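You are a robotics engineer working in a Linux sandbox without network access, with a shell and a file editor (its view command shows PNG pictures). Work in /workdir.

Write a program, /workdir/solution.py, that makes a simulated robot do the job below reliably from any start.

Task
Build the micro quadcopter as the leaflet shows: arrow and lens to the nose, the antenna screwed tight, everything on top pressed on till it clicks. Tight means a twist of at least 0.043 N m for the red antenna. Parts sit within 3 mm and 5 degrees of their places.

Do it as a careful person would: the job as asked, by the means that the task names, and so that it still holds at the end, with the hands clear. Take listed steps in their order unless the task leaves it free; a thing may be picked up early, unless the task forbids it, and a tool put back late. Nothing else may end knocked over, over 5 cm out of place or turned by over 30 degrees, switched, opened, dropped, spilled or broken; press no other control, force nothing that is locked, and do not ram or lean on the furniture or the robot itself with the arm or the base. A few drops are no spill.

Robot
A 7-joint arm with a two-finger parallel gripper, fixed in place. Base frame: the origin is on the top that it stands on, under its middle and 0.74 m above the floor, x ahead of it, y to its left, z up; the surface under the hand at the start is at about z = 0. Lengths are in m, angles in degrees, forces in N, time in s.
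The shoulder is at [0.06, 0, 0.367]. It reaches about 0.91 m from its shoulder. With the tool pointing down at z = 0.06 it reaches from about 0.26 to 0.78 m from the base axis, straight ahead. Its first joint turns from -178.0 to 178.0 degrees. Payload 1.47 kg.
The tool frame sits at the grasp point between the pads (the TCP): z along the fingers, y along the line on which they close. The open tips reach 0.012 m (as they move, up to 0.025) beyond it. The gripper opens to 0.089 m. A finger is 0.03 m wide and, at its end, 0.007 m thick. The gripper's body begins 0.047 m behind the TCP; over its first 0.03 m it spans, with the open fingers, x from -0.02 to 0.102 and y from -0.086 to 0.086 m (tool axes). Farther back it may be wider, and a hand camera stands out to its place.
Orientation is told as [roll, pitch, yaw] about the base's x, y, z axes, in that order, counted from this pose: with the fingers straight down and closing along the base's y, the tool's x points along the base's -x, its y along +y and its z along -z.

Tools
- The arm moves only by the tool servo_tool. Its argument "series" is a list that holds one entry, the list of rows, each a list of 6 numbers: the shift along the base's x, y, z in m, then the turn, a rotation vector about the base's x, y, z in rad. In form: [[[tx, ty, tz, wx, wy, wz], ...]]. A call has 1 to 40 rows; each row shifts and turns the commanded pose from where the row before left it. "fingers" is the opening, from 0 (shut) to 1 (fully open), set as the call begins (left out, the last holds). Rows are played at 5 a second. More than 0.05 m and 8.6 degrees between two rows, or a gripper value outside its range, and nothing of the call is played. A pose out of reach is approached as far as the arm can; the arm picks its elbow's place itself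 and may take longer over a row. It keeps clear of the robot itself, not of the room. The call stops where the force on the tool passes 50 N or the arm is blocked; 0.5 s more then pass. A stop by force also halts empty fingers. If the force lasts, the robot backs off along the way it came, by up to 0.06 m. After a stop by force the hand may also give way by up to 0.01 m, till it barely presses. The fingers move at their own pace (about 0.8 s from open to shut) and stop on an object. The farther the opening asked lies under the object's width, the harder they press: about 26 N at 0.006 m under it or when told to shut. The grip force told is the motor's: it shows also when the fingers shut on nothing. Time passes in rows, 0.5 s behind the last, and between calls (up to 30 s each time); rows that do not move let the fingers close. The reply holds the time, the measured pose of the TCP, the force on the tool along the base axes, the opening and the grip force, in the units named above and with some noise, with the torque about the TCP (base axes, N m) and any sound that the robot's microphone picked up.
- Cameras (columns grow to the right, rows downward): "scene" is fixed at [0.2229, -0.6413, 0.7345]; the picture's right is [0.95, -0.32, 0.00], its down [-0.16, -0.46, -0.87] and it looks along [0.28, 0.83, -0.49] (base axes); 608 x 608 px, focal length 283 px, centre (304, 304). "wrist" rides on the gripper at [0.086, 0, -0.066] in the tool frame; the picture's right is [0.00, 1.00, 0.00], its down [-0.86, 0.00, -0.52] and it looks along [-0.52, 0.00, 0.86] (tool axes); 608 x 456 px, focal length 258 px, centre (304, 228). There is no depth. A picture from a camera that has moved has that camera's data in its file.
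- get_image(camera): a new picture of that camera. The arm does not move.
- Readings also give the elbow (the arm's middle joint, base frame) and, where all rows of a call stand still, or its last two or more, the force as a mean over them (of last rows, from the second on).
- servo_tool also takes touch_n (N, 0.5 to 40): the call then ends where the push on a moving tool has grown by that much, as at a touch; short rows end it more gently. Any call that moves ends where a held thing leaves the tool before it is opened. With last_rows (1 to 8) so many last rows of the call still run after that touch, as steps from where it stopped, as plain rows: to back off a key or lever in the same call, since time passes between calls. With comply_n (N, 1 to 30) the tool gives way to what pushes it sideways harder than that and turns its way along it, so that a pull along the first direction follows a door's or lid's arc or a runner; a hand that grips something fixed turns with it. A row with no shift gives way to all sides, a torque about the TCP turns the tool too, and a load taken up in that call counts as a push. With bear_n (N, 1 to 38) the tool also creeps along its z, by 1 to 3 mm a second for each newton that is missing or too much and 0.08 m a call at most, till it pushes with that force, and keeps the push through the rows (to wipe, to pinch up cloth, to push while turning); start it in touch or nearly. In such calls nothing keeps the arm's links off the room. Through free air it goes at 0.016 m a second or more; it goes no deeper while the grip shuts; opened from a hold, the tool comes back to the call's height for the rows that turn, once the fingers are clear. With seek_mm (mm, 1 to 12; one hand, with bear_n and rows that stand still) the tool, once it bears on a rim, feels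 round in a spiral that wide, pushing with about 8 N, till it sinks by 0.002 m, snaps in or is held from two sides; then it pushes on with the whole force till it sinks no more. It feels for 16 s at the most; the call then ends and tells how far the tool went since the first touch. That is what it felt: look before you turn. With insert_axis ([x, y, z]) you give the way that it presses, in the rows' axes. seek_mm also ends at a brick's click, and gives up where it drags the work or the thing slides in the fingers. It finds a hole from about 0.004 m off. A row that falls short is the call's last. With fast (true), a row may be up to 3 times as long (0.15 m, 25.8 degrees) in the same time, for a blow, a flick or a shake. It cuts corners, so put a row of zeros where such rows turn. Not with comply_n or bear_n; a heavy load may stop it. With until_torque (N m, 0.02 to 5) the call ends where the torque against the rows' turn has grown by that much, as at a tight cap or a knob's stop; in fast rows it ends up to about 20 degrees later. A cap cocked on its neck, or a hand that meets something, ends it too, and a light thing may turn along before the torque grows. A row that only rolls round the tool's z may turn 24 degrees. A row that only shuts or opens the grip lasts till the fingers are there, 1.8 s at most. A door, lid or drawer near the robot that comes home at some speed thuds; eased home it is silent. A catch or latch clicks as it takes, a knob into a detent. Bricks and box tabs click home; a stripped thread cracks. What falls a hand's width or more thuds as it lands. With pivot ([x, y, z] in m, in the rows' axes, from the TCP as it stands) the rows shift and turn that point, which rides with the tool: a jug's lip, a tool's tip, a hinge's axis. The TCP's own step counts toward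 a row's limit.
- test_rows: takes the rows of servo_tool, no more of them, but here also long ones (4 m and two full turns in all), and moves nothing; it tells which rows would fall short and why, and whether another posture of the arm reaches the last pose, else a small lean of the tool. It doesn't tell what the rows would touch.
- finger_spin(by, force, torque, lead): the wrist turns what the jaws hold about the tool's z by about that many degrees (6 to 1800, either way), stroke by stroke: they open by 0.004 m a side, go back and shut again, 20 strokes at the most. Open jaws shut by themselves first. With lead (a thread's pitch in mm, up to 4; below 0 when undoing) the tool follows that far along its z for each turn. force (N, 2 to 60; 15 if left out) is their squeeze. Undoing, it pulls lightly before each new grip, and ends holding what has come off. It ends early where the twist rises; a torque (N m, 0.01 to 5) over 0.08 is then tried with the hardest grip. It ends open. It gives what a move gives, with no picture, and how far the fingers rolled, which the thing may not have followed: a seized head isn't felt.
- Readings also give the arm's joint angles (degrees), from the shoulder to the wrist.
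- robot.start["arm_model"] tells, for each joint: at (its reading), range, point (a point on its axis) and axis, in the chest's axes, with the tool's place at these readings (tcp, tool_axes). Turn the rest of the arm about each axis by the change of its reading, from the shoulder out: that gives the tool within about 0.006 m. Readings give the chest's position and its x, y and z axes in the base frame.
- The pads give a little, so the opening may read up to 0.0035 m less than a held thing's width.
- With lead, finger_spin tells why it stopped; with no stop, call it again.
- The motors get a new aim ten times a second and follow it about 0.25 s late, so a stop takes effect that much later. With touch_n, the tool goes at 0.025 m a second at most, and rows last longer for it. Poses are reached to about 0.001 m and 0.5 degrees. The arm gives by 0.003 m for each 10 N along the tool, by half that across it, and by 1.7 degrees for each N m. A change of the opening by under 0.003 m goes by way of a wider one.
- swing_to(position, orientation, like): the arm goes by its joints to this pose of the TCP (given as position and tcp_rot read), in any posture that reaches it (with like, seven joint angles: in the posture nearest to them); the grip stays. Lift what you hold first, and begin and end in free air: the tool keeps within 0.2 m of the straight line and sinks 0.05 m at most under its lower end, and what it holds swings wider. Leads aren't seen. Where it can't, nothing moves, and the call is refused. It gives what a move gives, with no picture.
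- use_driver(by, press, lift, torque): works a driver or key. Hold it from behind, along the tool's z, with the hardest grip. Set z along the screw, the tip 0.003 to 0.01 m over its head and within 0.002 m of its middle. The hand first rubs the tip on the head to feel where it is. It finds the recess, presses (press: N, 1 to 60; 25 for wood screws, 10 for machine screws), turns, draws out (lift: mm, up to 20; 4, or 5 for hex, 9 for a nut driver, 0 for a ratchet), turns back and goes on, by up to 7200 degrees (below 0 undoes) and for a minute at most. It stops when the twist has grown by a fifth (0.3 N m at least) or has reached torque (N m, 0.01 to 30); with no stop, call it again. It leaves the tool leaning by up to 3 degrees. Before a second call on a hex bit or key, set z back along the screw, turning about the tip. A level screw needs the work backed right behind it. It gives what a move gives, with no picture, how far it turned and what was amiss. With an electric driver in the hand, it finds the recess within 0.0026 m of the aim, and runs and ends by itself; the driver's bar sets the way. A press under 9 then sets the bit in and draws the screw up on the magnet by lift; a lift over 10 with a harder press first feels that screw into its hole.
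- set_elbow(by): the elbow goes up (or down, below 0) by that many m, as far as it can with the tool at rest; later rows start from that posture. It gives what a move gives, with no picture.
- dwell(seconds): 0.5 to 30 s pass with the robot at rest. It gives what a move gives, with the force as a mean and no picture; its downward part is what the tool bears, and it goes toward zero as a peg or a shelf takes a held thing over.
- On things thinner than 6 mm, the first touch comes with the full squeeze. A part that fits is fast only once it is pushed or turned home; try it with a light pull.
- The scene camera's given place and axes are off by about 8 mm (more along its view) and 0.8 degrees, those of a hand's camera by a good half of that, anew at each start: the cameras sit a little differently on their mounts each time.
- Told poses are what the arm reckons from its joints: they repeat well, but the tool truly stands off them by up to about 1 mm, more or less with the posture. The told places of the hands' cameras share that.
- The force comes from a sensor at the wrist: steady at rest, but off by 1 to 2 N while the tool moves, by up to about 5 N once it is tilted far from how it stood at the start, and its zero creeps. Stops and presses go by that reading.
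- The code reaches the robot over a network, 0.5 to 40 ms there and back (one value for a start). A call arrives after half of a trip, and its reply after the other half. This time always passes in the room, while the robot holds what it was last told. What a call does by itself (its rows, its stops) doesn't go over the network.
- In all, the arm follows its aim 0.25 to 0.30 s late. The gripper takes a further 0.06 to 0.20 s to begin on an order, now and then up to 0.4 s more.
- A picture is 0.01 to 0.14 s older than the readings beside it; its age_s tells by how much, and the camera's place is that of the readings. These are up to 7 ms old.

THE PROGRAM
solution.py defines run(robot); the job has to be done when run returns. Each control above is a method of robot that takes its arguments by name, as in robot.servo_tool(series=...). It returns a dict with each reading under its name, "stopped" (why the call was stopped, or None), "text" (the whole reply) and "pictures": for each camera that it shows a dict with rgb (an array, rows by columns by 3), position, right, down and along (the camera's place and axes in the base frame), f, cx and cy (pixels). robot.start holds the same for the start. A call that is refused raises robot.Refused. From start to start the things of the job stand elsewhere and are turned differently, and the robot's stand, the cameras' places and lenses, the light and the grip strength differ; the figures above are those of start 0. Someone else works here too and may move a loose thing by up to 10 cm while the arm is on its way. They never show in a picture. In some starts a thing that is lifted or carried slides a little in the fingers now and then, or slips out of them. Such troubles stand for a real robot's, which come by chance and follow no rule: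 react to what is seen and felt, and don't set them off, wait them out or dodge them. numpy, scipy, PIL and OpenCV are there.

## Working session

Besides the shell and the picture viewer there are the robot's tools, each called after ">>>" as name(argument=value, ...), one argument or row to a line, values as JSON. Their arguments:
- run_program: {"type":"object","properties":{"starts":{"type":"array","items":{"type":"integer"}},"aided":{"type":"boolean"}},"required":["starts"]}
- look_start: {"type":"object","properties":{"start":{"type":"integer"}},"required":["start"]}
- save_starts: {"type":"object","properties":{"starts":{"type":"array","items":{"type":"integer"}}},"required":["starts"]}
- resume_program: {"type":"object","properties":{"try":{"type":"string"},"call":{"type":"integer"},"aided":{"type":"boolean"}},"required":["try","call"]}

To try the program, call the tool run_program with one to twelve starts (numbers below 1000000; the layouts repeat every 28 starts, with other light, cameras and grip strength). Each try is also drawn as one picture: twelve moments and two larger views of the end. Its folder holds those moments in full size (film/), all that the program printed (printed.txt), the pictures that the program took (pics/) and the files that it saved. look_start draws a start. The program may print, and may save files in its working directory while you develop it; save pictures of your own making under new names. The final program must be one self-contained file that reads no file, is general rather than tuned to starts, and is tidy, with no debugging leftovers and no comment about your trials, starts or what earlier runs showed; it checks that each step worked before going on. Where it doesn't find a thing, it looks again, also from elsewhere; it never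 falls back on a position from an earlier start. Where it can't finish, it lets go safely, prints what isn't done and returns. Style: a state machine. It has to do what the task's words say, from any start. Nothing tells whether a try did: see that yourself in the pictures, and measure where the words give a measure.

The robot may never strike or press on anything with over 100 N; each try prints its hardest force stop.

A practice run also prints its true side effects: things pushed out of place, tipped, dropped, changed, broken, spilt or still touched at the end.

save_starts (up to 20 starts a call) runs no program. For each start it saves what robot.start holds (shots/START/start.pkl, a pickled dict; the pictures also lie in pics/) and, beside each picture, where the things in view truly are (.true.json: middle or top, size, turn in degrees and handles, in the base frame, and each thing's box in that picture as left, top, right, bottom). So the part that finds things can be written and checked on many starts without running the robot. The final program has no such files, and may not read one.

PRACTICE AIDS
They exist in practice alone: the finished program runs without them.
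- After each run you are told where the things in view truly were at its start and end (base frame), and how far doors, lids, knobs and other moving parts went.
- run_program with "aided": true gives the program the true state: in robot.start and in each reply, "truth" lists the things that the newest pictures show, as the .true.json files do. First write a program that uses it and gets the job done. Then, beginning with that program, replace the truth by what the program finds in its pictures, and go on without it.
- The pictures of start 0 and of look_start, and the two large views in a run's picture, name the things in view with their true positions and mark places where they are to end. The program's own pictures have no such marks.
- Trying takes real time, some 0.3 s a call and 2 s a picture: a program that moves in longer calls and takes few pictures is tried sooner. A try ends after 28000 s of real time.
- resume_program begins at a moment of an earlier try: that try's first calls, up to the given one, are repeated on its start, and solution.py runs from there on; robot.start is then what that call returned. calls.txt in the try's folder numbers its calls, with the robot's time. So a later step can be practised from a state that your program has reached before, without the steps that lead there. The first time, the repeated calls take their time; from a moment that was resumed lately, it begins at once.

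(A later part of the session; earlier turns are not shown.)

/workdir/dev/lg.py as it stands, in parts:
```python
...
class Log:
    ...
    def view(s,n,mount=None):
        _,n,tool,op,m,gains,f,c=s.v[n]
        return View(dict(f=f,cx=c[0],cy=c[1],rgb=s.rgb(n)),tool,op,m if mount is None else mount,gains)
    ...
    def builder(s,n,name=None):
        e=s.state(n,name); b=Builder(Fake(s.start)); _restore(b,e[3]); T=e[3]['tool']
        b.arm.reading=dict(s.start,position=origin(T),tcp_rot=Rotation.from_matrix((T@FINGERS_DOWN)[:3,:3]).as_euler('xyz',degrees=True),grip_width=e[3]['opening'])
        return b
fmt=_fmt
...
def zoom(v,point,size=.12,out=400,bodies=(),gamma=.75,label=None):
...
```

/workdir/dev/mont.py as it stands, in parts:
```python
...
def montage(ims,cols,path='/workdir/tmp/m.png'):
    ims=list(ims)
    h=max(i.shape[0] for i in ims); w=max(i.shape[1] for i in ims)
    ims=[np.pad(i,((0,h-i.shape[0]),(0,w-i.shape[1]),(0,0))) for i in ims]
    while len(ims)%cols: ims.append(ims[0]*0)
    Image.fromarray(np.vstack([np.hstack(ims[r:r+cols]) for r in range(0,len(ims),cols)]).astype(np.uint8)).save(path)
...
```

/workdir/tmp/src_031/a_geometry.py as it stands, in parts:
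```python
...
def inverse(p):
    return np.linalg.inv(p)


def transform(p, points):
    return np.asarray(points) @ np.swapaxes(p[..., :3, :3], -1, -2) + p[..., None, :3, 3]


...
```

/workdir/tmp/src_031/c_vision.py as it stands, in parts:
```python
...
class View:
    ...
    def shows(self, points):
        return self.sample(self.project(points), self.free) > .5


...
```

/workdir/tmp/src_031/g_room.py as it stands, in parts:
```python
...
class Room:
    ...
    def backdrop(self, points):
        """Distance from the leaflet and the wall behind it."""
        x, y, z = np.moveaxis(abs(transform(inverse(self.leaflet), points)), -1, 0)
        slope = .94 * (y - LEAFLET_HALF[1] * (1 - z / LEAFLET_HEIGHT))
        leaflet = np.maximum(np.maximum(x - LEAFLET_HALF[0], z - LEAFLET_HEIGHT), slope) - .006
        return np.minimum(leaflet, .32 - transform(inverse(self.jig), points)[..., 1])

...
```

```bash
cd /workdir && cat src/b_models.py src/e_arm.py; cat dev/lg.py; cat tr.sh
```

```text
# ------------------------------------------------------------------------------------------ models
# A part's origin is the middle of its underside. The frame's nose is at -y, its tail at +y.

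MOTORS = grid([-50, 50], [-42, 42])
BLADE_PITCH = 23


def jig_shape():
    """The rim of the frame's nest, and the pin on the board."""
    return painted('black', *mirrored(box(63.5, 68, -65, 65, 0, 8)), *mirrored(box(-68, 68, 60.5, 65, 0, 8), Y),
                   cylinder(4, -8, 0, (-123, 112)))


def frame_shape(zp=11.1, tp=2.5, zg=17.4, zm=25.3, bx=17.9, by=30.4, tx=11.9, ty=58, cx=11.1, cl=10.2, cy=-46.4, cw=1.2, cz=15.8, aw=3.7, ax=8, ay=12.2, rp=10.3, rm=6.7, sy=47, sr=3, sz=22.1, hr=3.9, hz=17.5, rs=1.2, zs=32.2):
    solids = painted('black', plate(bx, by, 5, zp - tp, zp), plate(tx, ty, 4, zp - tp, zp))
    for motor in MOTORS:
        root = np.sign(motor) * (ax, ay)
        side = unit(motor - root)[::-1] * (aw, -aw)
        arm = prism([root + side, root - side, motor - side, motor + side], zp - tp, zp)
        solids += painted('black', arm, cylinder(rp, zp - tp, zp, motor), cylinder(rm, 0, zg, motor))
        solids += painted('yellow', cylinder(rm, zg, zm, motor))
        solids += painted('white', cylinder(rs, zm, zs, motor, 6),
                          cylinder(.8, zp, 20.6, np.sign(motor) * 12.75, 6))
    walls = mirrored(box(cx - cw, cx, -cl, cl, zp, cz)) + mirrored(box(-cx, cx, cl - cw, cl, zp, cz), Y)
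    solids += painted('red', *[wall + cy * Y for wall in walls])
    solids += painted('white', *mirrored(cylinder(2, zp, 24, (0, 24.5), 8), Y))
    solids += painted('yellow', cylinder(sr, hz, sz, (0, sy), 12), cylinder(hr, zp, hz, (0, sy), 12))
    return solids


def controller_shape(h=16.3, z0=3, z1=5, g=12.8, gr=3, gz=7.3, c=7.9, cz=13.6, tb=6.5, ty=5.3, ta=7.5, k0=11.6, k1=15.8, ky=3.8, kz=7.9):
    grommets = [cylinder(gr, 0, gz, at, 12) for at in grid([-g, g], [-g, g])]
    arrow = prism([(-tb, ty), (tb, ty), (0, -ta)], cz, cz + .2)
    return (painted('circuit', plate(h, h, 3, z0, z1)) + painted('blue', *grommets)
            + painted('black', box(-c, c, -c, c, z1, cz))
            + painted('white', arrow, *mirrored(box(k0, k1, -ky, ky, z1, kz))))


def camera_shape(h=9.3, hy=8.3, z=19.2, b=0.7, r=5.4, l=18.2, lz=12.3):
    lens = cylinder(r, -l, -hy, (0, lz))[:, [0, 2, 1]]
    return painted('blue', bevelled(h, hy, z, b)) + painted('black', lens)


def cover_shape(hx=19.2, hy=20.5, z0=17.8, z1=19.5, tx=10.9, ty=31.4, s0=17.8, sy=19.8, sz=4.1, r=4.4, py=24.6, r0=9.2, r1=10.9, ry=20, rz=25.2, e0=29.8, e1=31.4, ex=5.7, ez=23.2):
    return painted('yellow', box(-hx, hx, -hy, hy, z0, z1), box(-tx, tx, -ty, ty, z0, z1),
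                   *mirrored(box(s0, hx, -sy, sy, sz, z0)), *mirrored(box(r0, r1, -ry, ry, z1, rz)),
                   *mirrored(cylinder(r, 0, z0, (0, py), 12), Y), *mirrored(box(-ex, ex, e0, e1, z1, ez), Y))


def battery_shape(hx=8.3, hy=28.6, z=19.2, b=1.3, lx=5.4, l0=-13, l1=22.8):
    return painted('purple', bevelled(hx, hy, z, b)) + painted('label', box(-lx, lx, l0, l1, z, z + .1))


def antenna_shape(r=8.7, z0=41.1, z1=59.2, b=0.9, sr=1.6, nr=5, nz=8.5, cr=3.6, cz=11):
    return (painted('red', lathe([(r - b, z0), (r, z0 + b), (r, z1 - b), (r - b, z1)]))
            + painted('black', cylinder(sr, cz, z0, sides=8))
            + painted('yellow', cylinder(nr, 0, nz, sides=12), cylinder(cr, nz, cz, sides=12)))


def duct_shape(r1=29, r0=26.8, z=21.8, h0=7.8, h1=10.6, hz=5.8, sw=1.3, sz=2.4):
    spokes = transform(turn(Z, [0, 120, 240]), box(-sw, sw, h1 - .5, r0 + .5, 0, sz))
    return painted('shaded', *tube(r0, r1, 0, z, 24), *tube(h0, h1, 0, hz, 12), *spokes)


def propeller_shape(colour='orange', hand=1, r=5.7, z=12.5, z1=11.2, r1=3.9, bc=15, bl=9.6, bw=4.8, bz=3.6, pitch=23):
    blade = transform(turn(X, hand * pitch), prism(circle(1, 16) * (bl, bw), -.3, .3)) + (bc, 0, bz)
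    return (painted(colour, lathe([(r, 0), (r, z1), (r1, z)]), blade, blade * (-1, -1, 1))
            + painted('black', cylinder(1.8, -.1, 0, sides=8)))


# --------------------------------------------------------------------------------------------- arm

def tool_pose(reading):
    rotation = Rotation.from_euler('xyz', reading['tcp_rot'], degrees=True)
    return pose(rotation.as_matrix(), reading['position']) @ FINGERS_DOWN


def camera_pose(picture):
    rotation = Rotation.from_matrix(np.transpose([picture['right'], picture['down'], picture['along']]))
    return pose(rotation.as_matrix(), picture['position'])


class Kinematics:
    """The arm's geometry, for many postures at once."""
    # The joint ranges that keep off the stops, and off the stretched elbow and wrist: at rest, and in passing.
    EASY = np.array([[-165, 165], [-100, 105], [-60, 60], [31, 170], [-130, 130], [7, 165], [-160, 160]])
    PASSING = np.array([[-170, 170], [-105, 110], [-60, 60], [28, 174], [-140, 140], [3, 170], [-172, 172]])

    def __init__(self, start):
        model, chest = start['arm_model'], pose(np.transpose(start['chest axes']), start['chest position'])
        self.joints, self.tool = np.array(model['at']), tool_pose(start)
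        self.points, self.axes = transform(chest, model['point']), unit(model['axis'] @ chest[:3, :3].T)

    def forward(self, joints):
        """The tool's pose, and a point on each joint's axis with that axis."""
        moved, points, axes = pose(position=np.zeros((len(joints), 3))), [], []
        for point, axis, angles in zip(self.points, self.axes, (joints - self.joints).T):
            points.append(transform(moved, point[None])[:, 0])
            axes.append(moved[:, :3, :3] @ axis)
            moved = moved @ shift(point) @ turn(axis, angles) @ shift(-point)
        return moved @ self.tool, np.stack(points, 1), np.stack(axes, 1)

    def solve(self, tools, limits=EASY):
        """Joint angles for each tool pose, with the elbow up, and whether they reach it within the limits."""
        wrists = origin(tools) - .2 * tools[:, :3, 2] - self.points[0]
        joints = np.tile([0., 10, 0, 100, 0, 70, 0], (len(tools), 1))
        joints[:, 0] = np.degrees(np.arctan2(wrists[:, 1], wrists[:, 0]))
        twist = inverse(self.forward(joints)[0]) @ tools
        joints[:, 6] = np.degrees(np.arctan2(twist[:, 1, 0] - twist[:, 0, 1], twist[:, 0, 0] + twist[:, 1, 1]))
        for _ in range(16):
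            reached, points, axes = self.forward(joints)
            error = difference(reached, tools) * (1, 1, 1, .3, .3, .3)
            jacobian = np.concatenate([np.cross(axes, origin(reached)[:, None] - points), .3 * axes], -1)
            damped = np.swapaxes(jacobian, 1, 2) @ jacobian + 1e-4 * np.eye(6)
            step = np.degrees(jacobian @ np.linalg.solve(damped, error[..., None]))[..., 0]
            joints += step / np.maximum(abs(step).max(1, keepdims=True) / 25, 1)
        joints[:, 6] = (joints[:, 6] + 180) % 360 - 180
        inside = ((joints > limits[:, 0]) & (joints < limits[:, 1])).all(1)
        return joints, inside & (norm(error, axis=1) < MM)


class Arm:
    """The robot's controls in terms of poses."""

    def __init__(self, robot):
        self.robot, self.reading, self.kinematics = robot, robot.start, Kinematics(robot.start)
        self.mount = self.told_mount = inverse(self.tool) @ camera_pose(robot.start['pictures']['wrist'])
        self.gains = 1
        self.aim = self.tool    # where the rows so far have led: the measured pose without its scatter
        self.snaps = 0          # how many catches were heard taking hold
        self.pops = []          # where the tool was each time that one was heard letting go

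    @property
    def tool(self):
        return tool_pose(self.reading)

    @property
    def opening(self):
        return float(np.clip(self.reading['grip_width'], 0, FULL_OPENING))

    @property
    def force(self):
        return np.array(self.reading['force'])

    @property
    def contortion(self):
        """By how many degrees a joint has drifted from the posture that the plans reckon with."""
        return abs(self.reading['joint angles'] - self.kinematics.solve(self.tool[None])[0][0]).max()

    def listen(self, reply):
        sounds = str(reply.get('heard'))
        self.snaps += sounds.count('snap')
        self.pops += [origin(self.tool)] * sounds.count('pop')
        return reply

    def look(self):
        picture = self.listen(self.robot.get_image(camera='wrist'))['pictures']['wrist']
        tool = pose((camera_pose(picture) @ inverse(self.told_mount))[:3, :3], origin(self.tool))
        return View(picture, tool, self.opening, self.mount, self.gains)

    def balance_white(self, frame):
        """Sets the gains that give the board around the frame its usual colour."""
        self.gains = 1
        view = self.look()
        points = transform(frame, grid(np.linspace(-.25, .25, 40), np.linspace(-.11, .11, 20), [-.008]))
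        rgb = view.sample(view.project(points))[view.shows(points)] + 1
        self.gains = np.array([.85, 1, 1]) / np.median(rgb / rgb[:, 1:2], axis=0)

    @staticmethod
    def rows(poses, stride=.04):
        """The rows that lead through these poses."""
        steps = difference(poses[:-1], poses[1:])
        counts = np.maximum(norm(steps[:, :3], axis=1) / stride, np.degrees(norm(steps[:, 3:], axis=1)) / 8)
        counts = counts.astype(int) + 1
        return np.repeat(steps / counts[:, None], counts, axis=0)

    def objection(self, poses):
        """What the robot itself has against a way that begins at the tool and leads through these poses."""
        rows = difference(np.array([self.aim, *poses[:-1]]), np.array(poses))
        return self.robot.test_rows(series=[rows.tolist()]).get('would fall short')

    def play(self, rows, **options):
        """Returns why the rows were stopped, or None."""
        for first in range(0, len(rows), 40):
            self.reading = self.robot.servo_tool(series=[rows[first:first + 40].tolist()], **options)
            if self.listen(self.reading)['stopped']:
                self.aim = self.tool
                return self.reading['stopped']
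        return None

    def follow(self, poses, stride=.04, **options):
        """Moves freely through the poses. Returns why that was stopped, or None."""
        stopped = self.play(self.rows(np.array([self.aim, *poses]), stride), **options)
        if not stopped:
            off, turned = apart(poses[-1], self.tool)
            drift = difference(poses[-1], self.tool) * (.3 if off < .003 and turned < 2 else 1)
            self.aim = advance(poses[-1], drift)
        return stopped

    def urge(self, offset):
        """Shifts the aim by one short step, against something that may hold the tool back."""
        self.aim = shift(offset) @ self.aim
        self.play(np.r_[offset, 0, 0, 0][None])

    def set_opening(self, opening):
        self.play(np.zeros((1, 6)), fingers=float(np.clip(opening / FULL_OPENING, 0, 1)))

    def raise_elbow(self):
        with suppress(self.robot.Refused):
            self.reading = self.listen(self.robot.set_elbow(by=.3))
            self.aim = self.tool

    def swing(self, tool):
        joints = self.kinematics.solve(tool[None])[0][0]
        angles = Rotation.from_matrix((tool @ FINGERS_DOWN)[:3, :3]).as_euler('xyz', degrees=True)
        self.reading = self.listen(self.robot.swing_to(position=origin(tool).tolist(), orientation=angles.tolist(),
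                                                       like=joints.tolist()))
        self.aim = self.tool

    def spin(self, degrees, **options):
        """Returns why the turning was stopped, or None."""
        self.reading = self.listen(self.robot.finger_spin(by=degrees, **options))
        self.aim = self.tool
        return self.reading['stopped']
import sys,time,pickle,glob,re; sys.path.insert(0,'/workdir/dev')
import importlib, prog
from prog import *
from mont import montage
from off import overlay, text
from PIL import Image
exec(open('/workdir/dev/trace.py').read())
np.set_printoptions(precision=2,suppress=True,linewidth=160)
class Fake:
    Refused=type('Refused',(Exception,),{})
    def __init__(s,start): s.start=start
    def test_rows(s,**k): return {}
class Log:
    def __init__(s,name):
        s.dir=sorted(glob.glob(f'/workdir/runs/{name}'))[0]; s.e=[]
        with open(s.dir+'/log.pkl','rb') as f:
            while True:
                try: s.e.append(pickle.load(f))
                except EOFError: break
        s.start=s.e[0][1]
        s.v={e[1]:e for e in s.e if e[0]=='view'}
        s.states=[e for e in s.e if e[0]=='state']
        fs=sorted(glob.glob(s.dir+'/pics/*_wrist.png'),key=lambda f:int(f.split('/')[-1].split('_')[0]))
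        s.files=dict(zip(list(s.v)[::-1],fs[::-1]))
    def rgb(s,n): return np.array(Image.open(s.files[n]).convert('RGB'))
    def view(s,n,mount=None):
        _,n,tool,op,m,gains,f,c=s.v[n]
        return View(dict(f=f,cx=c[0],cy=c[1],rgb=s.rgb(n)),tool,op,m if mount is None else mount,gains)
    def views(s,a,b,mount=None): return [s.view(n,mount) for n in s.v if a<=n<=b]
    def state(s,n,name=None):
        return [e for e in s.states if e[2]<=n and (name is None or e[1]==name)][-1]
    def builder(s,n,name=None):
        e=s.state(n,name); b=Builder(Fake(s.start)); _restore(b,e[3]); T=e[3]['tool']
        b.arm.reading=dict(s.start,position=origin(T),tcp_rot=Rotation.from_matrix((T@FINGERS_DOWN)[:3,:3]).as_euler('xyz',degrees=True),grip_width=e[3]['opening'])
        return b
fmt=_fmt
def whole(v,bodies=(),scale=1,gamma=.75,label=None):
    im=cv2.resize((255*np.clip(v.rgb/255.,0,1)**gamma).astype(np.uint8),None,fx=scale,fy=scale,interpolation=cv2.INTER_CUBIC)
    for shape,T in bodies:
        o,_,local=Sight(v).features(shape,T[None],True); P=transform(local,o[...,:3])[0]
        for p in v.pixels(P[P[:,2]>.02])*scale: cv2.circle(im,(int(p[0]),int(p[1])),0,(255,0,255),-1)
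    im=im[::-1,::-1].copy()
    return text(im,label) if label else im
def zoom(v,point,size=.12,out=400,bodies=(),gamma=.75,label=None):
    loc=transform(inverse(v.camera),np.array(point)[None])[0]; c=v.pixels(loc); w=size*v.focal/max(loc[2],.05); s=out/w
    A=np.array([[s,0,out/2-s*(c[0]-.5)],[0,s,out/2-s*(c[1]-.5)]])
    im=cv2.warpAffine(v.rgb,A,(out,out),flags=cv2.INTER_CUBIC); im=(255*np.clip(im/255.,0,1)**gamma).astype(np.uint8)
    for shape,T in bodies:
        o,_,local=Sight(v).features(shape,T[None],True); P=transform(local,o[...,:3])[0]
        for p in (v.pixels(P[P[:,2]>.02])-c)*s+out/2: cv2.circle(im,(int(round(p[0])),int(round(p[1]))),1,(255,0,255),-1)
    im=im[::-1,::-1].copy()
    return text(im,label) if label else im
def flat(v,T,cx,cy,size,z=0,out=600,step=.01,gamma=.75):
    g=(np.arange(out)-out/2+.5)*size/out; Xg,Yg=np.meshgrid(g+cx,cy-g)
    P=transform(T,np.stack([Xg,Yg,Xg*0+z],-1)); im=v.sample(v.project(P),method=cv2.INTER_CUBIC)
    im=(255*np.clip(im/255.,0,1)**gamma).astype(np.uint8).copy()
    for x in np.arange(np.ceil((cx-size/2)/step),np.floor((cx+size/2)/step)+1)*step:
        for y in np.arange(np.ceil((cy-size/2)/step),np.floor((cy+size/2)/step)+1)*step:
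            cv2.drawMarker(im,(int((x-cx)/size*out+out/2),int((cy-y)/size*out+out/2)),(255,0,255) if round(x/step)%5 or round(y/step)%5 else (0,255,0),cv2.MARKER_CROSS,3)
    return im
#!/bin/sh
# tr.sh RUN from to : compact trace
grep -v 'image$' runs/$1/trace.txt | sed -e 's/servo_tool //; s/stopped in row \([0-9]*\): the force on the tool changed by as much as was asked; the commanded pose now lies/touch r\1/; s/; the commanded pose is now the measured one//; s/ *{} */ /; s/, /,/g' -e "s/'//g" | awk -v a=$2 -v b=$3 '{ if (match($0,/#[0-9]+/)) n=substr($0,RSTART+1,RLENGTH-1)+0; if (n>=a && n<=b) print }' | cut -c1-${4:-200}
```

```bash
cd /workdir && ./tr.sh 031_start84 545 720 170 | grep -v set_elbow | head -150; cat runs/031_start84/printed.txt | tail -30; cat tmp/f2.py; cat tmp/e9.py
```

```text
  #545 t=847.0 1 p=[0.3216,0.238,0.0802] rot=[0.1,10.9,179.9] F=[1.0,-0.4,-0.2] w=0.012 g=23.6 j=[56,14,-17,155,-43,4,82]
  #546 t=848.5 1 p=[0.3217,0.238,0.0798] rot=[0.1,10.9,179.8] F=[1.4,-0.5,1.1] w=0.012 g=24.1 j=[56,14,-18,155,-43,4,82]
  #547 t=849.2 1 p=[0.3213,0.2377,0.0786] rot=[0.1,10.8,179.8] F=[0.7,-0.9,1.8] w=0.012 g=23.5 j=[56,14,-18,155,-43,4,82] HEARD snap
  pressed clicked=True height -1.0
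  #548 t=850.1 1 {fingers: 0.207} p=[0.3213,0.2376,0.0785] rot=[0.1,10.8,179.9] F=[1.3,-0.6,0.0] w=0.018 g=0.1 j=[56,14,-18,155,-43,4,82]
  #549 t=851.5 4 p=[0.3209,0.2372,0.1175] rot=[0.1,10.8,179.8] F=[1.3,-0.5,-0.1] w=0.018 g=0.2 j=[52,4,-11,158,-32,12,72]
== check #549 t=851.5 tries=0 built=9 orange propeller (324.0,237.4,50.3) tilt 0.2 yaw -0.2 score 0.71
  on_seat True clicked=True score 0.75 off (0.1,0.0,0.5) tilt 0.3 yaw 0.2
== choose #550 t=851.5 tries=0 built=10 
== inspect #550 t=851.5 tries=0 built=10 green propeller (631.9,388.2,16.9) tilt 0.3 yaw 158.9 score 0.78
  #552 t=854.7 13 {fingers: 1.0} p=[0.6337,0.3839,0.1027] rot=[0.0,0.0,-179.9] F=[0.7,-0.2,0.9] w=0.0888 g=0.0 j=[35,61,-2,60,2,58,33]
  #555 t=859.0 18 {fingers: 1.0} p=[0.6136,0.3767,0.0994] rot=[18.9,6.5,-73.7] F=[2.9,-0.4,0.5] w=0.0888 g=0.1 j=[20,48,15,96,-27,19,-52]
== grip #556 t=859.0 tries=0 built=10 green propeller (632.4,388.3,18.1) tilt 0.0 yaw 158.9 score 0.80
  grip_for 0.2s direct=True w=11.4 open=27.4 lean=0 slant=0 heading=-55 at=[-0.   0.  28.4]
  #557 t=861.0 1 {fingers: 0.308} p=[0.6133,0.3759,0.0991] rot=[18.9,6.5,-73.8] F=[2.5,-0.3,0.3] w=0.0269 g=0.0 j=[20,47,15,96,-27,19,-52]
  #559 t=865.8 21 p=[0.6333,0.3901,0.0872] rot=[-0.2,0.1,158.8] F=[1.2,0.1,0.3] w=0.0269 g=0.0 j=[38,64,-8,59,8,58,52]
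  confirm True (632.4,388.3,18.1) tilt 0.0 yaw 158.9
  #562 t=868.2 9 {touch_n: 4} p=[0.6333,0.3882,0.0459] rot=[-0.2,0.0,158.8] F=[0.8,-0.2,0.5] w=0.0269 g=0.0 j=[38,68,-7,57,8,55,52]
  #563 t=869.4 1 {fingers: 0.0} p=[0.6333,0.3882,0.0459] rot=[-0.2,0.0,158.8] F=[0.9,-0.4,0.4] w=0.012 g=23.4 j=[38,68,-7,57,8,55,52]
  #564 t=871.0 5 p=[0.6327,0.3889,0.0861] rot=[-0.2,0.1,158.8] F=[1.0,-0.4,0.3] w=0.012 g=23.8 j=[38,64,-7,59,8,58,52]
  hold moved 0.42 turned 0.4 score 0.54 part (631.5,389.2,58.1) tilt 0.5 yaw 158.9
== seat #565 t=871.0 tries=0 built=10 green propeller (632.4,388.3,18.1) tilt 0.0 yaw 158.9 score 0.80
  #567 t=873.3 14 p=[0.5295,0.368,0.1478] rot=[-0.2,0.0,166.3] F=[1.2,0.2,0.5] w=0.0 g=19.4 j=[44,37,-6,96,5,47,48] STOP stopped in row 8: the held thing left the tool HE
  !! seat: the green propeller slipped out of the fingers
== find_fallen #567 t=873.3 tries=1 built=10 green propeller (528.3,368.1,119.8) tilt 0.4 yaw 166.4 score 0.80
  #568 t=875.0 4 {touch_n: 5} p=[0.531,0.3665,0.177] rot=[-0.1,0.0,166.0] F=[0.4,0.1,0.3] w=0.0 g=19.4 j=[44,34,-7,96,5,51,49]
  #570 t=876.6 5 {fingers: 1.0} p=[0.5707,0.3633,0.1744] rot=[0.0,0.1,179.8] F=[0.7,-0.3,0.7] w=0.0888 g=0.0 j=[39,40,-4,86,3,54,34]
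  #573 t=880.9 18 {fingers: 1.0} p=[0.4818,0.3767,0.1723] rot=[18.5,7.9,-73.9] F=[2.3,-0.4,0.0] w=0.0888 g=0.0 j=[27,22,14,124,-21,15,-47]
  discover 0.4s missing 0 frame (374.3,279.4,26.0) tilt 0.0 yaw -0.0
     green propeller (613.9,433.7,6.5) tilt 96.1 yaw 16.4 0.52
== choose #574 t=880.9 tries=1 built=10 
== refind_frame #574 t=880.9 tries=1 built=10 
  #576 t=883.9 10 {fingers: 1.0} p=[0.3804,0.2853,0.1243] rot=[0.0,-0.1,-105.1] F=[0.7,-0.1,0.5] w=0.0888 g=0.1 j=[25,15,16,137,-9,28,-27]
  #579 t=888.1 18 {fingers: 1.0} p=[0.3766,0.2727,0.124] rot=[0.1,-0.2,134.9] F=[0.8,-0.2,0.7] w=0.0888 g=0.0 j=[43,13,-2,140,1,27,85]
  follow_frame 0.9s (374.3,279.4,26.0) tilt 0.0 yaw -0.0
== choose #580 t=888.1 tries=1 built=10 
== inspect #580 t=888.1 tries=1 built=10 green propeller (347.1,106.5,0.1) tilt 0.0 yaw 149.4 score 0.69
  #582 t=892.4 13 {fingers: 1.0} p=[0.3478,0.1024,0.0862] rot=[-0.1,0.0,165.0] F=[1.0,0.0,0.4] w=0.0888 g=0.0 j=[28,6,-8,162,5,12,31]
  #585 t=896.6 18 {fingers: 1.0} p=[0.3511,0.1094,0.0856] rot=[0.0,0.0,-75.0] F=[1.2,0.1,0.7] w=0.0888 g=0.1 j=[8,7,11,161,-6,12,-80]
== grip #586 t=896.6 tries=1 built=10 green propeller (347.0,106.4,0.1) tilt 0.0 yaw 149.5 score 0.75
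  grip_for 0.2s direct=True w=11.4 open=27.4 lean=10 slant=10 heading=-50 at=[-3.6  0.  28. ]
  #587 t=898.7 1 {fingers: 0.308} p=[0.3509,0.1094,0.0858] rot=[0.0,0.0,-75.1] F=[1.3,-0.3,0.5] w=0.0269 g=0.1 j=[8,7,11,161,-6,12,-80]
  #589 t=903.5 21 p=[0.3513,0.1033,0.0678] rot=[0.3,-10.1,149.4] F=[1.0,0.1,0.8] w=0.0269 g=0.1 j=[23,13,-4,154,24,21,27]
  confirm True (346.9,106.3,0.1) tilt 0.0 yaw 149.6
  #592 t=905.7 8 {touch_n: 4} p=[0.3508,0.1037,0.0281] rot=[0.3,-10.1,149.5] F=[0.9,-0.1,0.9] w=0.0269 g=0.0 j=[19,23,1,152,31,14,21]
  #593 t=906.8 1 {fingers: 0.0} p=[0.3507,0.1037,0.0281] rot=[0.3,-10.1,149.5] F=[0.9,0.1,1.1] w=0.012 g=24.0 j=[19,23,1,152,31,14,20]
  #594 t=908.4 5 p=[0.35,0.1035,0.068] rot=[0.3,-10.1,149.5] F=[0.3,-0.3,0.7] w=0.012 g=24.1 j=[23,13,-4,154,24,21,26]
  hold moved 0.46 turned 0.4 score 0.41 part (345.6,105.6,40.0) tilt 0.4 yaw 149.7
== seat #595 t=908.4 tries=1 built=10 green propeller (346.9,106.3,0.1) tilt 0.0 yaw 149.6 score 0.75
  #597 t=911.1 10 p=[0.33,0.3218,0.098] rot=[0.2,-10.6,179.9] F=[0.2,0.6,0.3] w=0.012 g=23.9 j=[40,21,7,132,9,34,39]
  hold moved 0.52 turned 5.0 score 0.33 part (324.6,321.4,70.5) tilt 0.3 yaw -175.0
  frame (374.4,279.7,26.0) tilt 0.0 yaw 0.1
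  #599 t=912.4 3 {touch_n: 3} p=[0.3303,0.3208,0.0878] rot=[0.2,-10.2,174.9] F=[0.4,0.2,0.6] w=0.012 g=23.8 j=[41,22,6,133,11,32,42]
  #600 t=914.5 7 {touch_n: 3} p=[0.3297,0.3213,0.081] rot=[0.1,-10.2,174.9] F=[-0.3,0.5,0.4] w=0.012 g=24.3 j=[41,23,6,133,11,31,42]
  #601 t=915.2 1 p=[0.3298,0.3215,0.0801] rot=[0.1,-10.2,174.9] F=[-0.5,-0.2,0.5] w=0.012 g=24.0 j=[41,23,6,133,11,30,42]
  #602 t=916.0 1 p=[0.3297,0.3215,0.08] rot=[0.1,-10.2,174.9] F=[-0.2,0.0,0.5] w=0.012 g=24.2 j=[41,23,6,133,11,30,42]
  #603 t=916.7 1 p=[0.3296,0.3215,0.0794] rot=[0.1,-10.2,174.9] F=[-0.3,-0.3,1.6] w=0.012 g=23.1 j=[41,23,6,133,11,30,42]
  #604 t=917.4 1 p=[0.3296,0.3212,0.079] rot=[0.0,-10.2,175.0] F=[-0.8,1.4,2.1] w=0.012 g=23.8 j=[41,23,6,133,11,30,42] HEARD snap
  pressed clicked=True height 0.2
  #605 t=918.9 1 {fingers: 0.207} p=[0.3304,0.3211,0.0786] rot=[0.0,-10.1,175.0] F=[0.6,0.2,0.8] w=0.018 g=0.1 j=[41,24,6,133,11,30,42]
  #606 t=920.4 5 p=[0.3308,0.3207,0.1194] rot=[0.0,-10.1,175.0] F=[0.7,-0.5,0.8] w=0.018 g=0.1 j=[40,17,6,134,10,36,43]
== check #606 t=920.4 tries=1 built=10 green propeller (324.4,321.3,51.5) tilt 0.3 yaw -179.9 score 0.75
  on_seat True clicked=True score 0.66 off (0.0,0.3,0.4) tilt 0.1 yaw 0.5
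== choose #607 t=920.4 tries=0 built=11 
== inspect #607 t=920.4 tries=0 built=11 green propeller (613.9,433.7,6.5) tilt 96.1 yaw 16.4 score 0.52
  #609 t=924.5 14 {fingers: 1.0} p=[0.6136,0.4257,0.0859] rot=[-0.3,0.0,105.1] F=[1.0,0.0,0.6] w=0.0888 g=0.0 j=[44,66,-12,56,12,59,108]
  #612 t=925.7 3 {fingers: 1.0} p=[0.6126,0.4244,0.086] rot=[-0.2,0.1,105.2] F=[1.0,-0.1,0.2] w=0.0888 g=0.1 j=[44,65,-12,57,12,59,107]
  #615 t=927.2 3 {fingers: 1.0} p=[0.6128,0.4256,0.0862] rot=[-0.3,0.1,105.2] F=[1.2,-0.4,0.2] w=0.0888 g=0.1 j=[44,65,-12,56,12,59,108]
  #618 t=928.9 3 {fingers: 1.0} p=[0.6117,0.425,0.0859] rot=[0.3,0.0,104.6] F=[0.7,-0.1,0.4] w=0.0888 g=0.1 j=[44,66,-12,56,12,60,108]
== grip #619 t=928.9 tries=0 built=11 green propeller (603.5,455.4,-33.5) tilt 87.5 yaw -96.4 score 0.42
  grip_for 1.3s None
  !! grip: there is no grip on the green propeller
== choose #619 t=928.9 tries=1 built=11 
== inspect #619 t=928.9 tries=1 built=11 green propeller (603.5,455.4,-33.5) tilt 87.5 yaw -96.4 score 0.42
  #620 t=932.1 3 {touch_n: 5} p=[0.612,0.4251,0.106] rot=[0.2,0.0,104.6] F=[0.5,0.1,0.7] w=0.0888 g=0.2 j=[44,64,-12,56,12,62,108]
  !! inspect: the green propeller is not where it was seen
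== choose #620 t=932.1 tries=2 built=11 green propeller (603.5,455.4,-33.5) tilt 87.5 yaw -96.4 score 0.42
== survey #620 t=932.1 tries=2 built=11 
  #622 t=936.7 20 {fingers: 1.0} p=[0.2348,0.3675,0.2287] rot=[0.1,0.2,-150.0] F=[1.2,-0.1,0.3] w=0.0888 g=0.1 j=[56,-4,8,139,0,45,34]
  #625 t=939.5 10 {fingers: 1.0} p=[0.382,0.1459,0.2287] rot=[0.1,-0.1,164.9] F=[0.6,0.3,0.5] w=0.0888 g=0.1 j=[37,-14,-12,149,-4,45,43]
  #628 t=942.1 10 {fingers: 1.0} p=[0.5154,0.3675,0.229] rot=[-0.2,0.0,-149.9] F=[0.5,-0.1,0.3] w=0.0888 g=0.1 j=[43,28,-5,96,3,56,7]
  #631 t=944.9 10 {fingers: 1.0} p=[0.6617,0.146,0.229] rot=[-0.1,-0.2,165.0] F=[0.8,0.1,0.4] w=0.0888 g=0.1 j=[26,35,-16,86,11,61,22]
  #634 t=948.9 16 {fingers: 1.0} p=[0.6796,0.3735,0.2357] rot=[15.4,13.0,-103.2] F=[2.0,-0.4,0.4] w=0.0888 g=0.1 j=[31,42,1,79,-4,39,-41]
  discover 1.4s missing 0 frame (374.4,279.7,26.0) tilt 0.0 yaw 0.1
     green propeller (613.6,433.2,9.4) tilt 92.4 yaw 16.3 0.51
== choose #635 t=948.9 tries=4 built=11 
== inspect #635 t=948.9 tries=4 built=11 green propeller (613.6,433.2,9.4) tilt 92.4 yaw 16.3 score 0.51
  #637 t=956.6 27 {fingers: 1.0} p=[0.6129,0.4234,0.0892] rot=[0.0,0.0,120.1] F=[0.5,-0.2,0.0] w=0.0888 g=0.1 j=[48,66,-20,56,20,61,89]
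  #640 t=957.8 3 {fingers: 1.0} p=[0.6128,0.4236,0.0895] rot=[0.0,0.0,120.1] F=[0.7,0.0,0.3] w=0.0888 g=0.1 j=[48,66,-20,56,20,61,89]
  #643 t=959.4 3 {fingers: 1.0} p=[0.6128,0.4236,0.0894] rot=[0.0,0.0,120.1] F=[1.0,-0.2,0.3] w=0.0888 g=0.0 j=[48,66,-20,56,20,61,89]
  #646 t=961.3 3 {fingers: 1.0} p=[0.6128,0.4244,0.0883] rot=[0.0,0.0,120.1] F=[0.9,-0.1,0.3] w=0.0888 g=0.1 j=[48,66,-20,56,20,61,89]
== grip #647 t=961.3 tries=4 built=11 green propeller (611.1,448.4,-26.9) tilt 68.6 yaw -50.1 score 0.44
  grip_for 1.5s None
  !! grip: there is no grip on the green propeller
== choose #647 t=961.3 tries=5 built=11 
== inspect #647 t=961.3 tries=5 built=11 green propeller (611.1,448.4,-26.9) tilt 68.6 yaw -50.1 score 0.44
  #648 t=965.0 2 {touch_n: 5} p=[0.6124,0.4244,0.1075] rot=[0.0,0.0,120.1] F=[0.7,-0.1,-0.1] w=0.0888 g=0.1 j=[48,64,-20,56,20,62,89]
  !! inspect: the green propeller is not where it was seen
== choose #648 t=965.0 tries=6 built=11 green propeller (611.1,448.4,-26.9) tilt 68.6 yaw -50.1 score 0.44
== survey #648 t=965.0 tries=6 built=11 
  #649 t=966.4 2 {touch_n: 5} p=[0.6126,0.4245,0.1277] rot=[-0.1,0.0,120.1] F=[0.6,0.1,0.1] w=0.0888 g=0.1 j=[48,62,-20,56,20,64,89]
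  #651 t=970.6 17 {fingers: 1.0} p=[0.2457,0.3176,0.2287] rot=[-0.1,0.3,-150.3] F=[1.1,-0.1,0.5] w=0.0888 g=0.1 j=[66,-11,-6,146,-2,44,31]
  #654 t=973.2 10 {fingers: 1.0} p=[0.3834,0.0972,0.229] rot=[0.3,-0.1,149.9] F=[0.8,0.1,0.1] w=0.0888 g=0.0 j=[41,-18,-25,152,-11,46,55]
  #657 t=976.0 10 {fingers: 1.0} p=[0.5256,0.3179,0.2291] rot=[-0.3,-0.2,-150.0] F=[1.3,0.2,0.7] w=0.0888 g=0.0 j=[47,24,-14,102,8,55,-1]
  #660 t=978.7 10 {fingers: 1.0} p=[0.663,0.0961,0.229] rot=[0.0,-0.1,149.8] F=[1.2,0.2,0.3] w=0.0888 g=0.0 j=[32,36,-29,88,19,61,28]
  discover 1.3s missing 0 frame (374.4,279.7,26.0) tilt 0.0 yaw 0.1
     green propeller (325.1,323.5,68.9) tilt 29.5 yaw 6.7 0.47
== choose #661 t=978.7 tries=8 built=11 
== inspect #661 t=978.7 tries=8 built=11 green propeller (325.1,323.5,68.9) tilt 29.5 yaw 6.7 score 0.47
  #663 t=983.9 16 {fingers: 1.0} p=[0.3254,0.3201,0.154] rot=[0.1,0.0,-165.1] F=[1.0,0.6,0.0] w=0.0888 g=0.1 j=[62,8,-12,140,3,32,33]
  #666 t=988.2 18 {fingers: 1.0} p=[0.3235,0.3283,0.1541] rot=[0.0,0.0,-44.8] F=[0.8,-0.2,0.1] w=0.0888 g=0.0 j=[54,9,-2,139,1,32,-84]
  #669 t=991.4 10 {fingers: 1.0} p=[0.3259,0.3244,0.154] rot=[0.1,-0.1,-104.9] F=[0.8,-0.2,0.3] w=0.0888 g=0.1 j=[58,9,-7,139,2,32,-26]
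  #672 t=997.7 25 {fingers: 1.0} p=[0.3199,0.3239,0.1545] rot=[-0.1,0.1,74.9] F=[1.0,-0.2,0.2] w=0.0888 g=0.1 j=[76,9,-24,140,6,32,152]
== grip #673 t=997.7 tries=8 built=11 green propeller (324.9,321.1,59.1) tilt 177.1 yaw 0.5 score 0.46
  grip_for 47.4s None
  !! grip: there is no grip on the green propeller
== choose #673 t=997.7 tries=9 built=11 
== inspect #673 t=997.7 tries=9 built=11 green propeller (324.9,321.1,59.1) tilt 177.1 yaw 0.5 score 0.46
  #675 t=1031.9 18 {fingers: 1.0} p=[0.3286,0.3179,0.1333] rot=[-0.1,0.0,-165.0] F=[1.1,0.4,0.9] w=0.0888 g=0.1 j=[64,12,-14,140,6,28,30]
  #678 t=1037.2 23 {fingers: 1.0} p=[0.3235,0.3261,0.1332] rot=[0.1,0.1,0.2] F=[1.2,-0.1,0.2] w=0.0888 g=0.0 j=[42,12,8,140,-3,29,-127]
  #681 t=1041.0 14 {fingers: 1.0} p=[0.3278,0.3235,0.1328] rot=[0.0,0.1,-89.9] F=[1.1,0.0,0.4] w=0.0888 g=0.1 j=[56,12,-6,140,3,29,-42]
  #684 t=1047.3 25 {fingers: 1.0} p=[0.32,0.3189,0.1324] rot=[-0.2,0.0,89.9] F=[0.9,0.0,0.2] w=0.0888 g=0.0 j=[82,12,-30,141,13,29,132]
== grip #685 t=1047.3 tries=9 built=11 green propeller (324.9,321.2,58.8) tilt 178.1 yaw 0.3 score 0.45
  grip_for 48.3s None
  !! grip: there is no grip on the green propeller
== choose #685 t=1047.3 tries=10 built=11 
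== inspect #685 t=1047.3 tries=10 built=11 green propeller (324.9,321.2,58.8) tilt 178.1 yaw 0.3 score 0.45
  #687 t=1081.1 16 {fingers: 1.0} p=[0.3262,0.3173,0.1324] rot=[-0.1,0.1,-164.9] F=[1.5,-0.3,0.3] w=0.0888 g=0.0 j=[63,11,-13,141,5,28,31]
  #690 t=1086.4 23 {fingers: 1.0} p=[0.3238,0.3251,0.1326] rot=[0.2,0.0,0.2] F=[1.0,-0.4,0.7] w=0.0888 g=0.0 j=[41,12,9,140,-4,28,-127]
  #693 t=1090.4 14 {fingers: 1.0} p=[0.3287,0.3222,0.1325] rot=[0.1,0.1,-90.1] F=[1.3,0.0,0.2] w=0.0888 g=0.0 j=[55,12,-4,140,2,28,-41]
  #696 t=1096.8 25 {fingers: 1.0} p=[0.3215,0.3198,0.1326] rot=[-0.1,0.0,89.9] F=[1.2,0.1,0.4] w=0.0888 g=0.1 j=[83,13,-31,141,14,29,131]
== grip #697 t=1096.8 tries=10 built=11 green propeller (325.1,321.3,58.9) tilt 178.4 yaw 0.3 score 0.47
  grip_for 47.2s None
  !! grip: there is no grip on the green propeller
== choose #697 t=1096.8 tries=11 built=11 
== inspect #697 t=1096.8 tries=11 built=11 green propeller (325.1,321.3,58.9) tilt 178.4 yaw 0.3 score 0.47
  #699 t=1130.6 16 {fingers: 1.0} p=[0.3281,0.3181,0.1327] rot=[-0.1,0.1,-164.9] F=[1.7,-0.3,0.5] w=0.0888 g=0.0 j=[64,12,-14,140,6,28,30]
  #702 t=1135.9 23 {fingers: 1.0} p=[0.3244,0.3248,0.1329] rot=[0.1,0.1,0.1] F=[1.6,0.3,0.8] w=0.0888 g=0.1 j=[42,12,8,140,-3,29,-127]
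  #705 t=1139.9 14 {fingers: 1.0} p=[0.3298,0.3216,0.1329] rot=[-0.2,-0.3,-90.0] F=[1.1,-0.5,0.4] w=0.0888 g=0.2 j=[56,12,-6,139,2,29,-42]
  #708 t=1146.2 25 {fingers: 1.0} p=[0.3211,0.3185,0.1325] rot=[-0.1,0.0,90.0] F=[1.4,-0.5,0.3] w=0.0888 g=0.1 j=[81,12,-29,141,12,29,132]
== grip #709 t=1146.2 tries=11 built=11 green propeller (325.2,321.2,59.3) tilt 178.6 yaw 0.4 score 0.45
  grip_for 36.7s None
  !! grip: there is no grip on the green propeller
== choose #709 t=1146.2 tries=12 built=11 
== inspect #709 t=1146.2 tries=12 built=11 green propeller (325.2,321.2,59.3) tilt 178.6 yaw 0.4 score 0.45
  #711 t=1179.9 16 {fingers: 1.0} p=[0.3276,0.3179,0.1329] rot=[-0.1,0.0,-165.0] F=[1.8,-0.4,0.7] w=0.0888 g=0.1 j=[66,12,-16,140,7,28,30]
  #714 t=1185.2 23 {fingers: 1.0} p=[0.3239,0.3263,0.1326] rot=[0.1,0.0,0.1] F=[1.6,-0.3,0.6] w=0.0888 g=0.0 j=[44,12,6,140,-3,28,-127]
  #717 t=1189.1 14 {fingers: 1.0} p=[0.3287,0.3229,0.133] rot=[0.1,-0.1,-90.1] F=[1.7,-0.1,0.8] w=0.0888 g=0.0 j=[54,12,-4,140,1,29,-41]
  #720 t=1195.3 25 {fingers: 1.0} p=[0.3218,0.3206,0.1331] rot=[-0.1,-0.3,89.8] F=[1.6,0.1,0.5] w=0.0888 g=0.0 j=[84,13,-32,141,14,29,130]
SEAT: the battery slipped out of the fingers
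GRIP: the battery slipped out of the fingers
SEAT: the duct does not go onto its seat
SEAT: the green propeller slipped out of the fingers
GRIP: there is no grip on the green propeller
INSPECT: the green propeller is not where it was seen
GRIP: there is no grip on the green propeller
INSPECT: the green propeller is not where it was seen
GRIP: there is no grip on the green propeller
GRIP: there is no grip on the green propeller
GRIP: there is no grip on the green propeller
GRIP: there is no grip on the green propeller
GRIP: there is no grip on the green propeller
Not done: green propeller, orange propeller.
clock 1230.0 calls 723 cpu 332 rss 313
import sys; sys.path.insert(0,'/workdir/dev')
from lg import *
ims=[]
for a in sys.argv[1:]:
    name,ns=a.split(':'); L=Log(name)
    for n in map(int,ns.split(',')):
        n=min(k for k in L.v if k>=n); v=L.view(n); B=L.builder(n-1)
        held=v.opening<.07 and L.state(n-1)[1] in('seat','set_down') or any(e[0]=='hold' and e[1]==n for e in L.e)
        p=origin(v.tool@shift(.015*Z)) if held or B.item is None else B.item.centre
        ims.append(zoom(v,p,.11,450,label=str(n),gamma=.6))
montage(ims,cols=4)
import sys; sys.path.insert(0,'/workdir/dev')
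from lg import *
from lg import _restore
ims=[]
for a in sys.argv[1:]:
    name,n=a.split(':'); n=int(n); L=Log(name)
    k=[i for i,e in enumerate(L.states) if e[1]=='inspect' and e[2]==n][0]; e,nxt=L.states[k],L.states[k+1]
    b=Builder(Fake(L.start)); _restore(b,e[3]); r,it=b.room,b.item; K=it.kind; V=L.views(n+1,nxt[2])
    for m in range(2,len(V)+1):
        fits=r.identify(K,r.sights(V[:m],it.centre,it),it.centre,[it.pose]); print(a,m,K.in_doubt(fits))
        for p,s in fits[:1]+[f for f in fits if apart(f[0],fits[0][0])[1]>25][:1]: print('   %.3f'%s,fmt(p),'up',(p[:3,2]).round(2),'y',p[:3,1].round(2))
    ims+=[zoom(v,it.centre,.12,330,[(K.shape,fits[0][0])],label=a) for v in V]
    ims+=[zoom(v,origin(v.tool),.12,330,label='next') for v in L.views(nxt[2]+1,nxt[2]+16)[:3]]
montage(ims,4)
```

```bash
cd /workdir && cat > tmp/h1.py <<'E'
import sys; sys.path.insert(0,'/workdir/dev')
from lg import *
L=Log('031_start84')
ims=[]
p=np.array([.617,.428,.006])
for n in L.v:
    if 568<=n<=660:
        v=L.view(n)
        if v.shows(p[None])[0]: ims.append(zoom(v,p,.14,380,label=str(n),gamma=.6))
montage(ims[:12],cols=4)
B=L.builder(619,'grip'); print(fmt(B.room.leaflet), fmt(B.room.jig)); print(transform(inverse(B.room.jig),p[None]), B.room.backdrop(p[None]))
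E
python tmp/h1.py
```

```text
(407.4,540.4,-0.0) tilt 0.0 yaw -1.8 (374.3,279.3,26.0) tilt 0.0 yaw 0.0
[[ 0.24  0.15 -0.02]] [0.]
```

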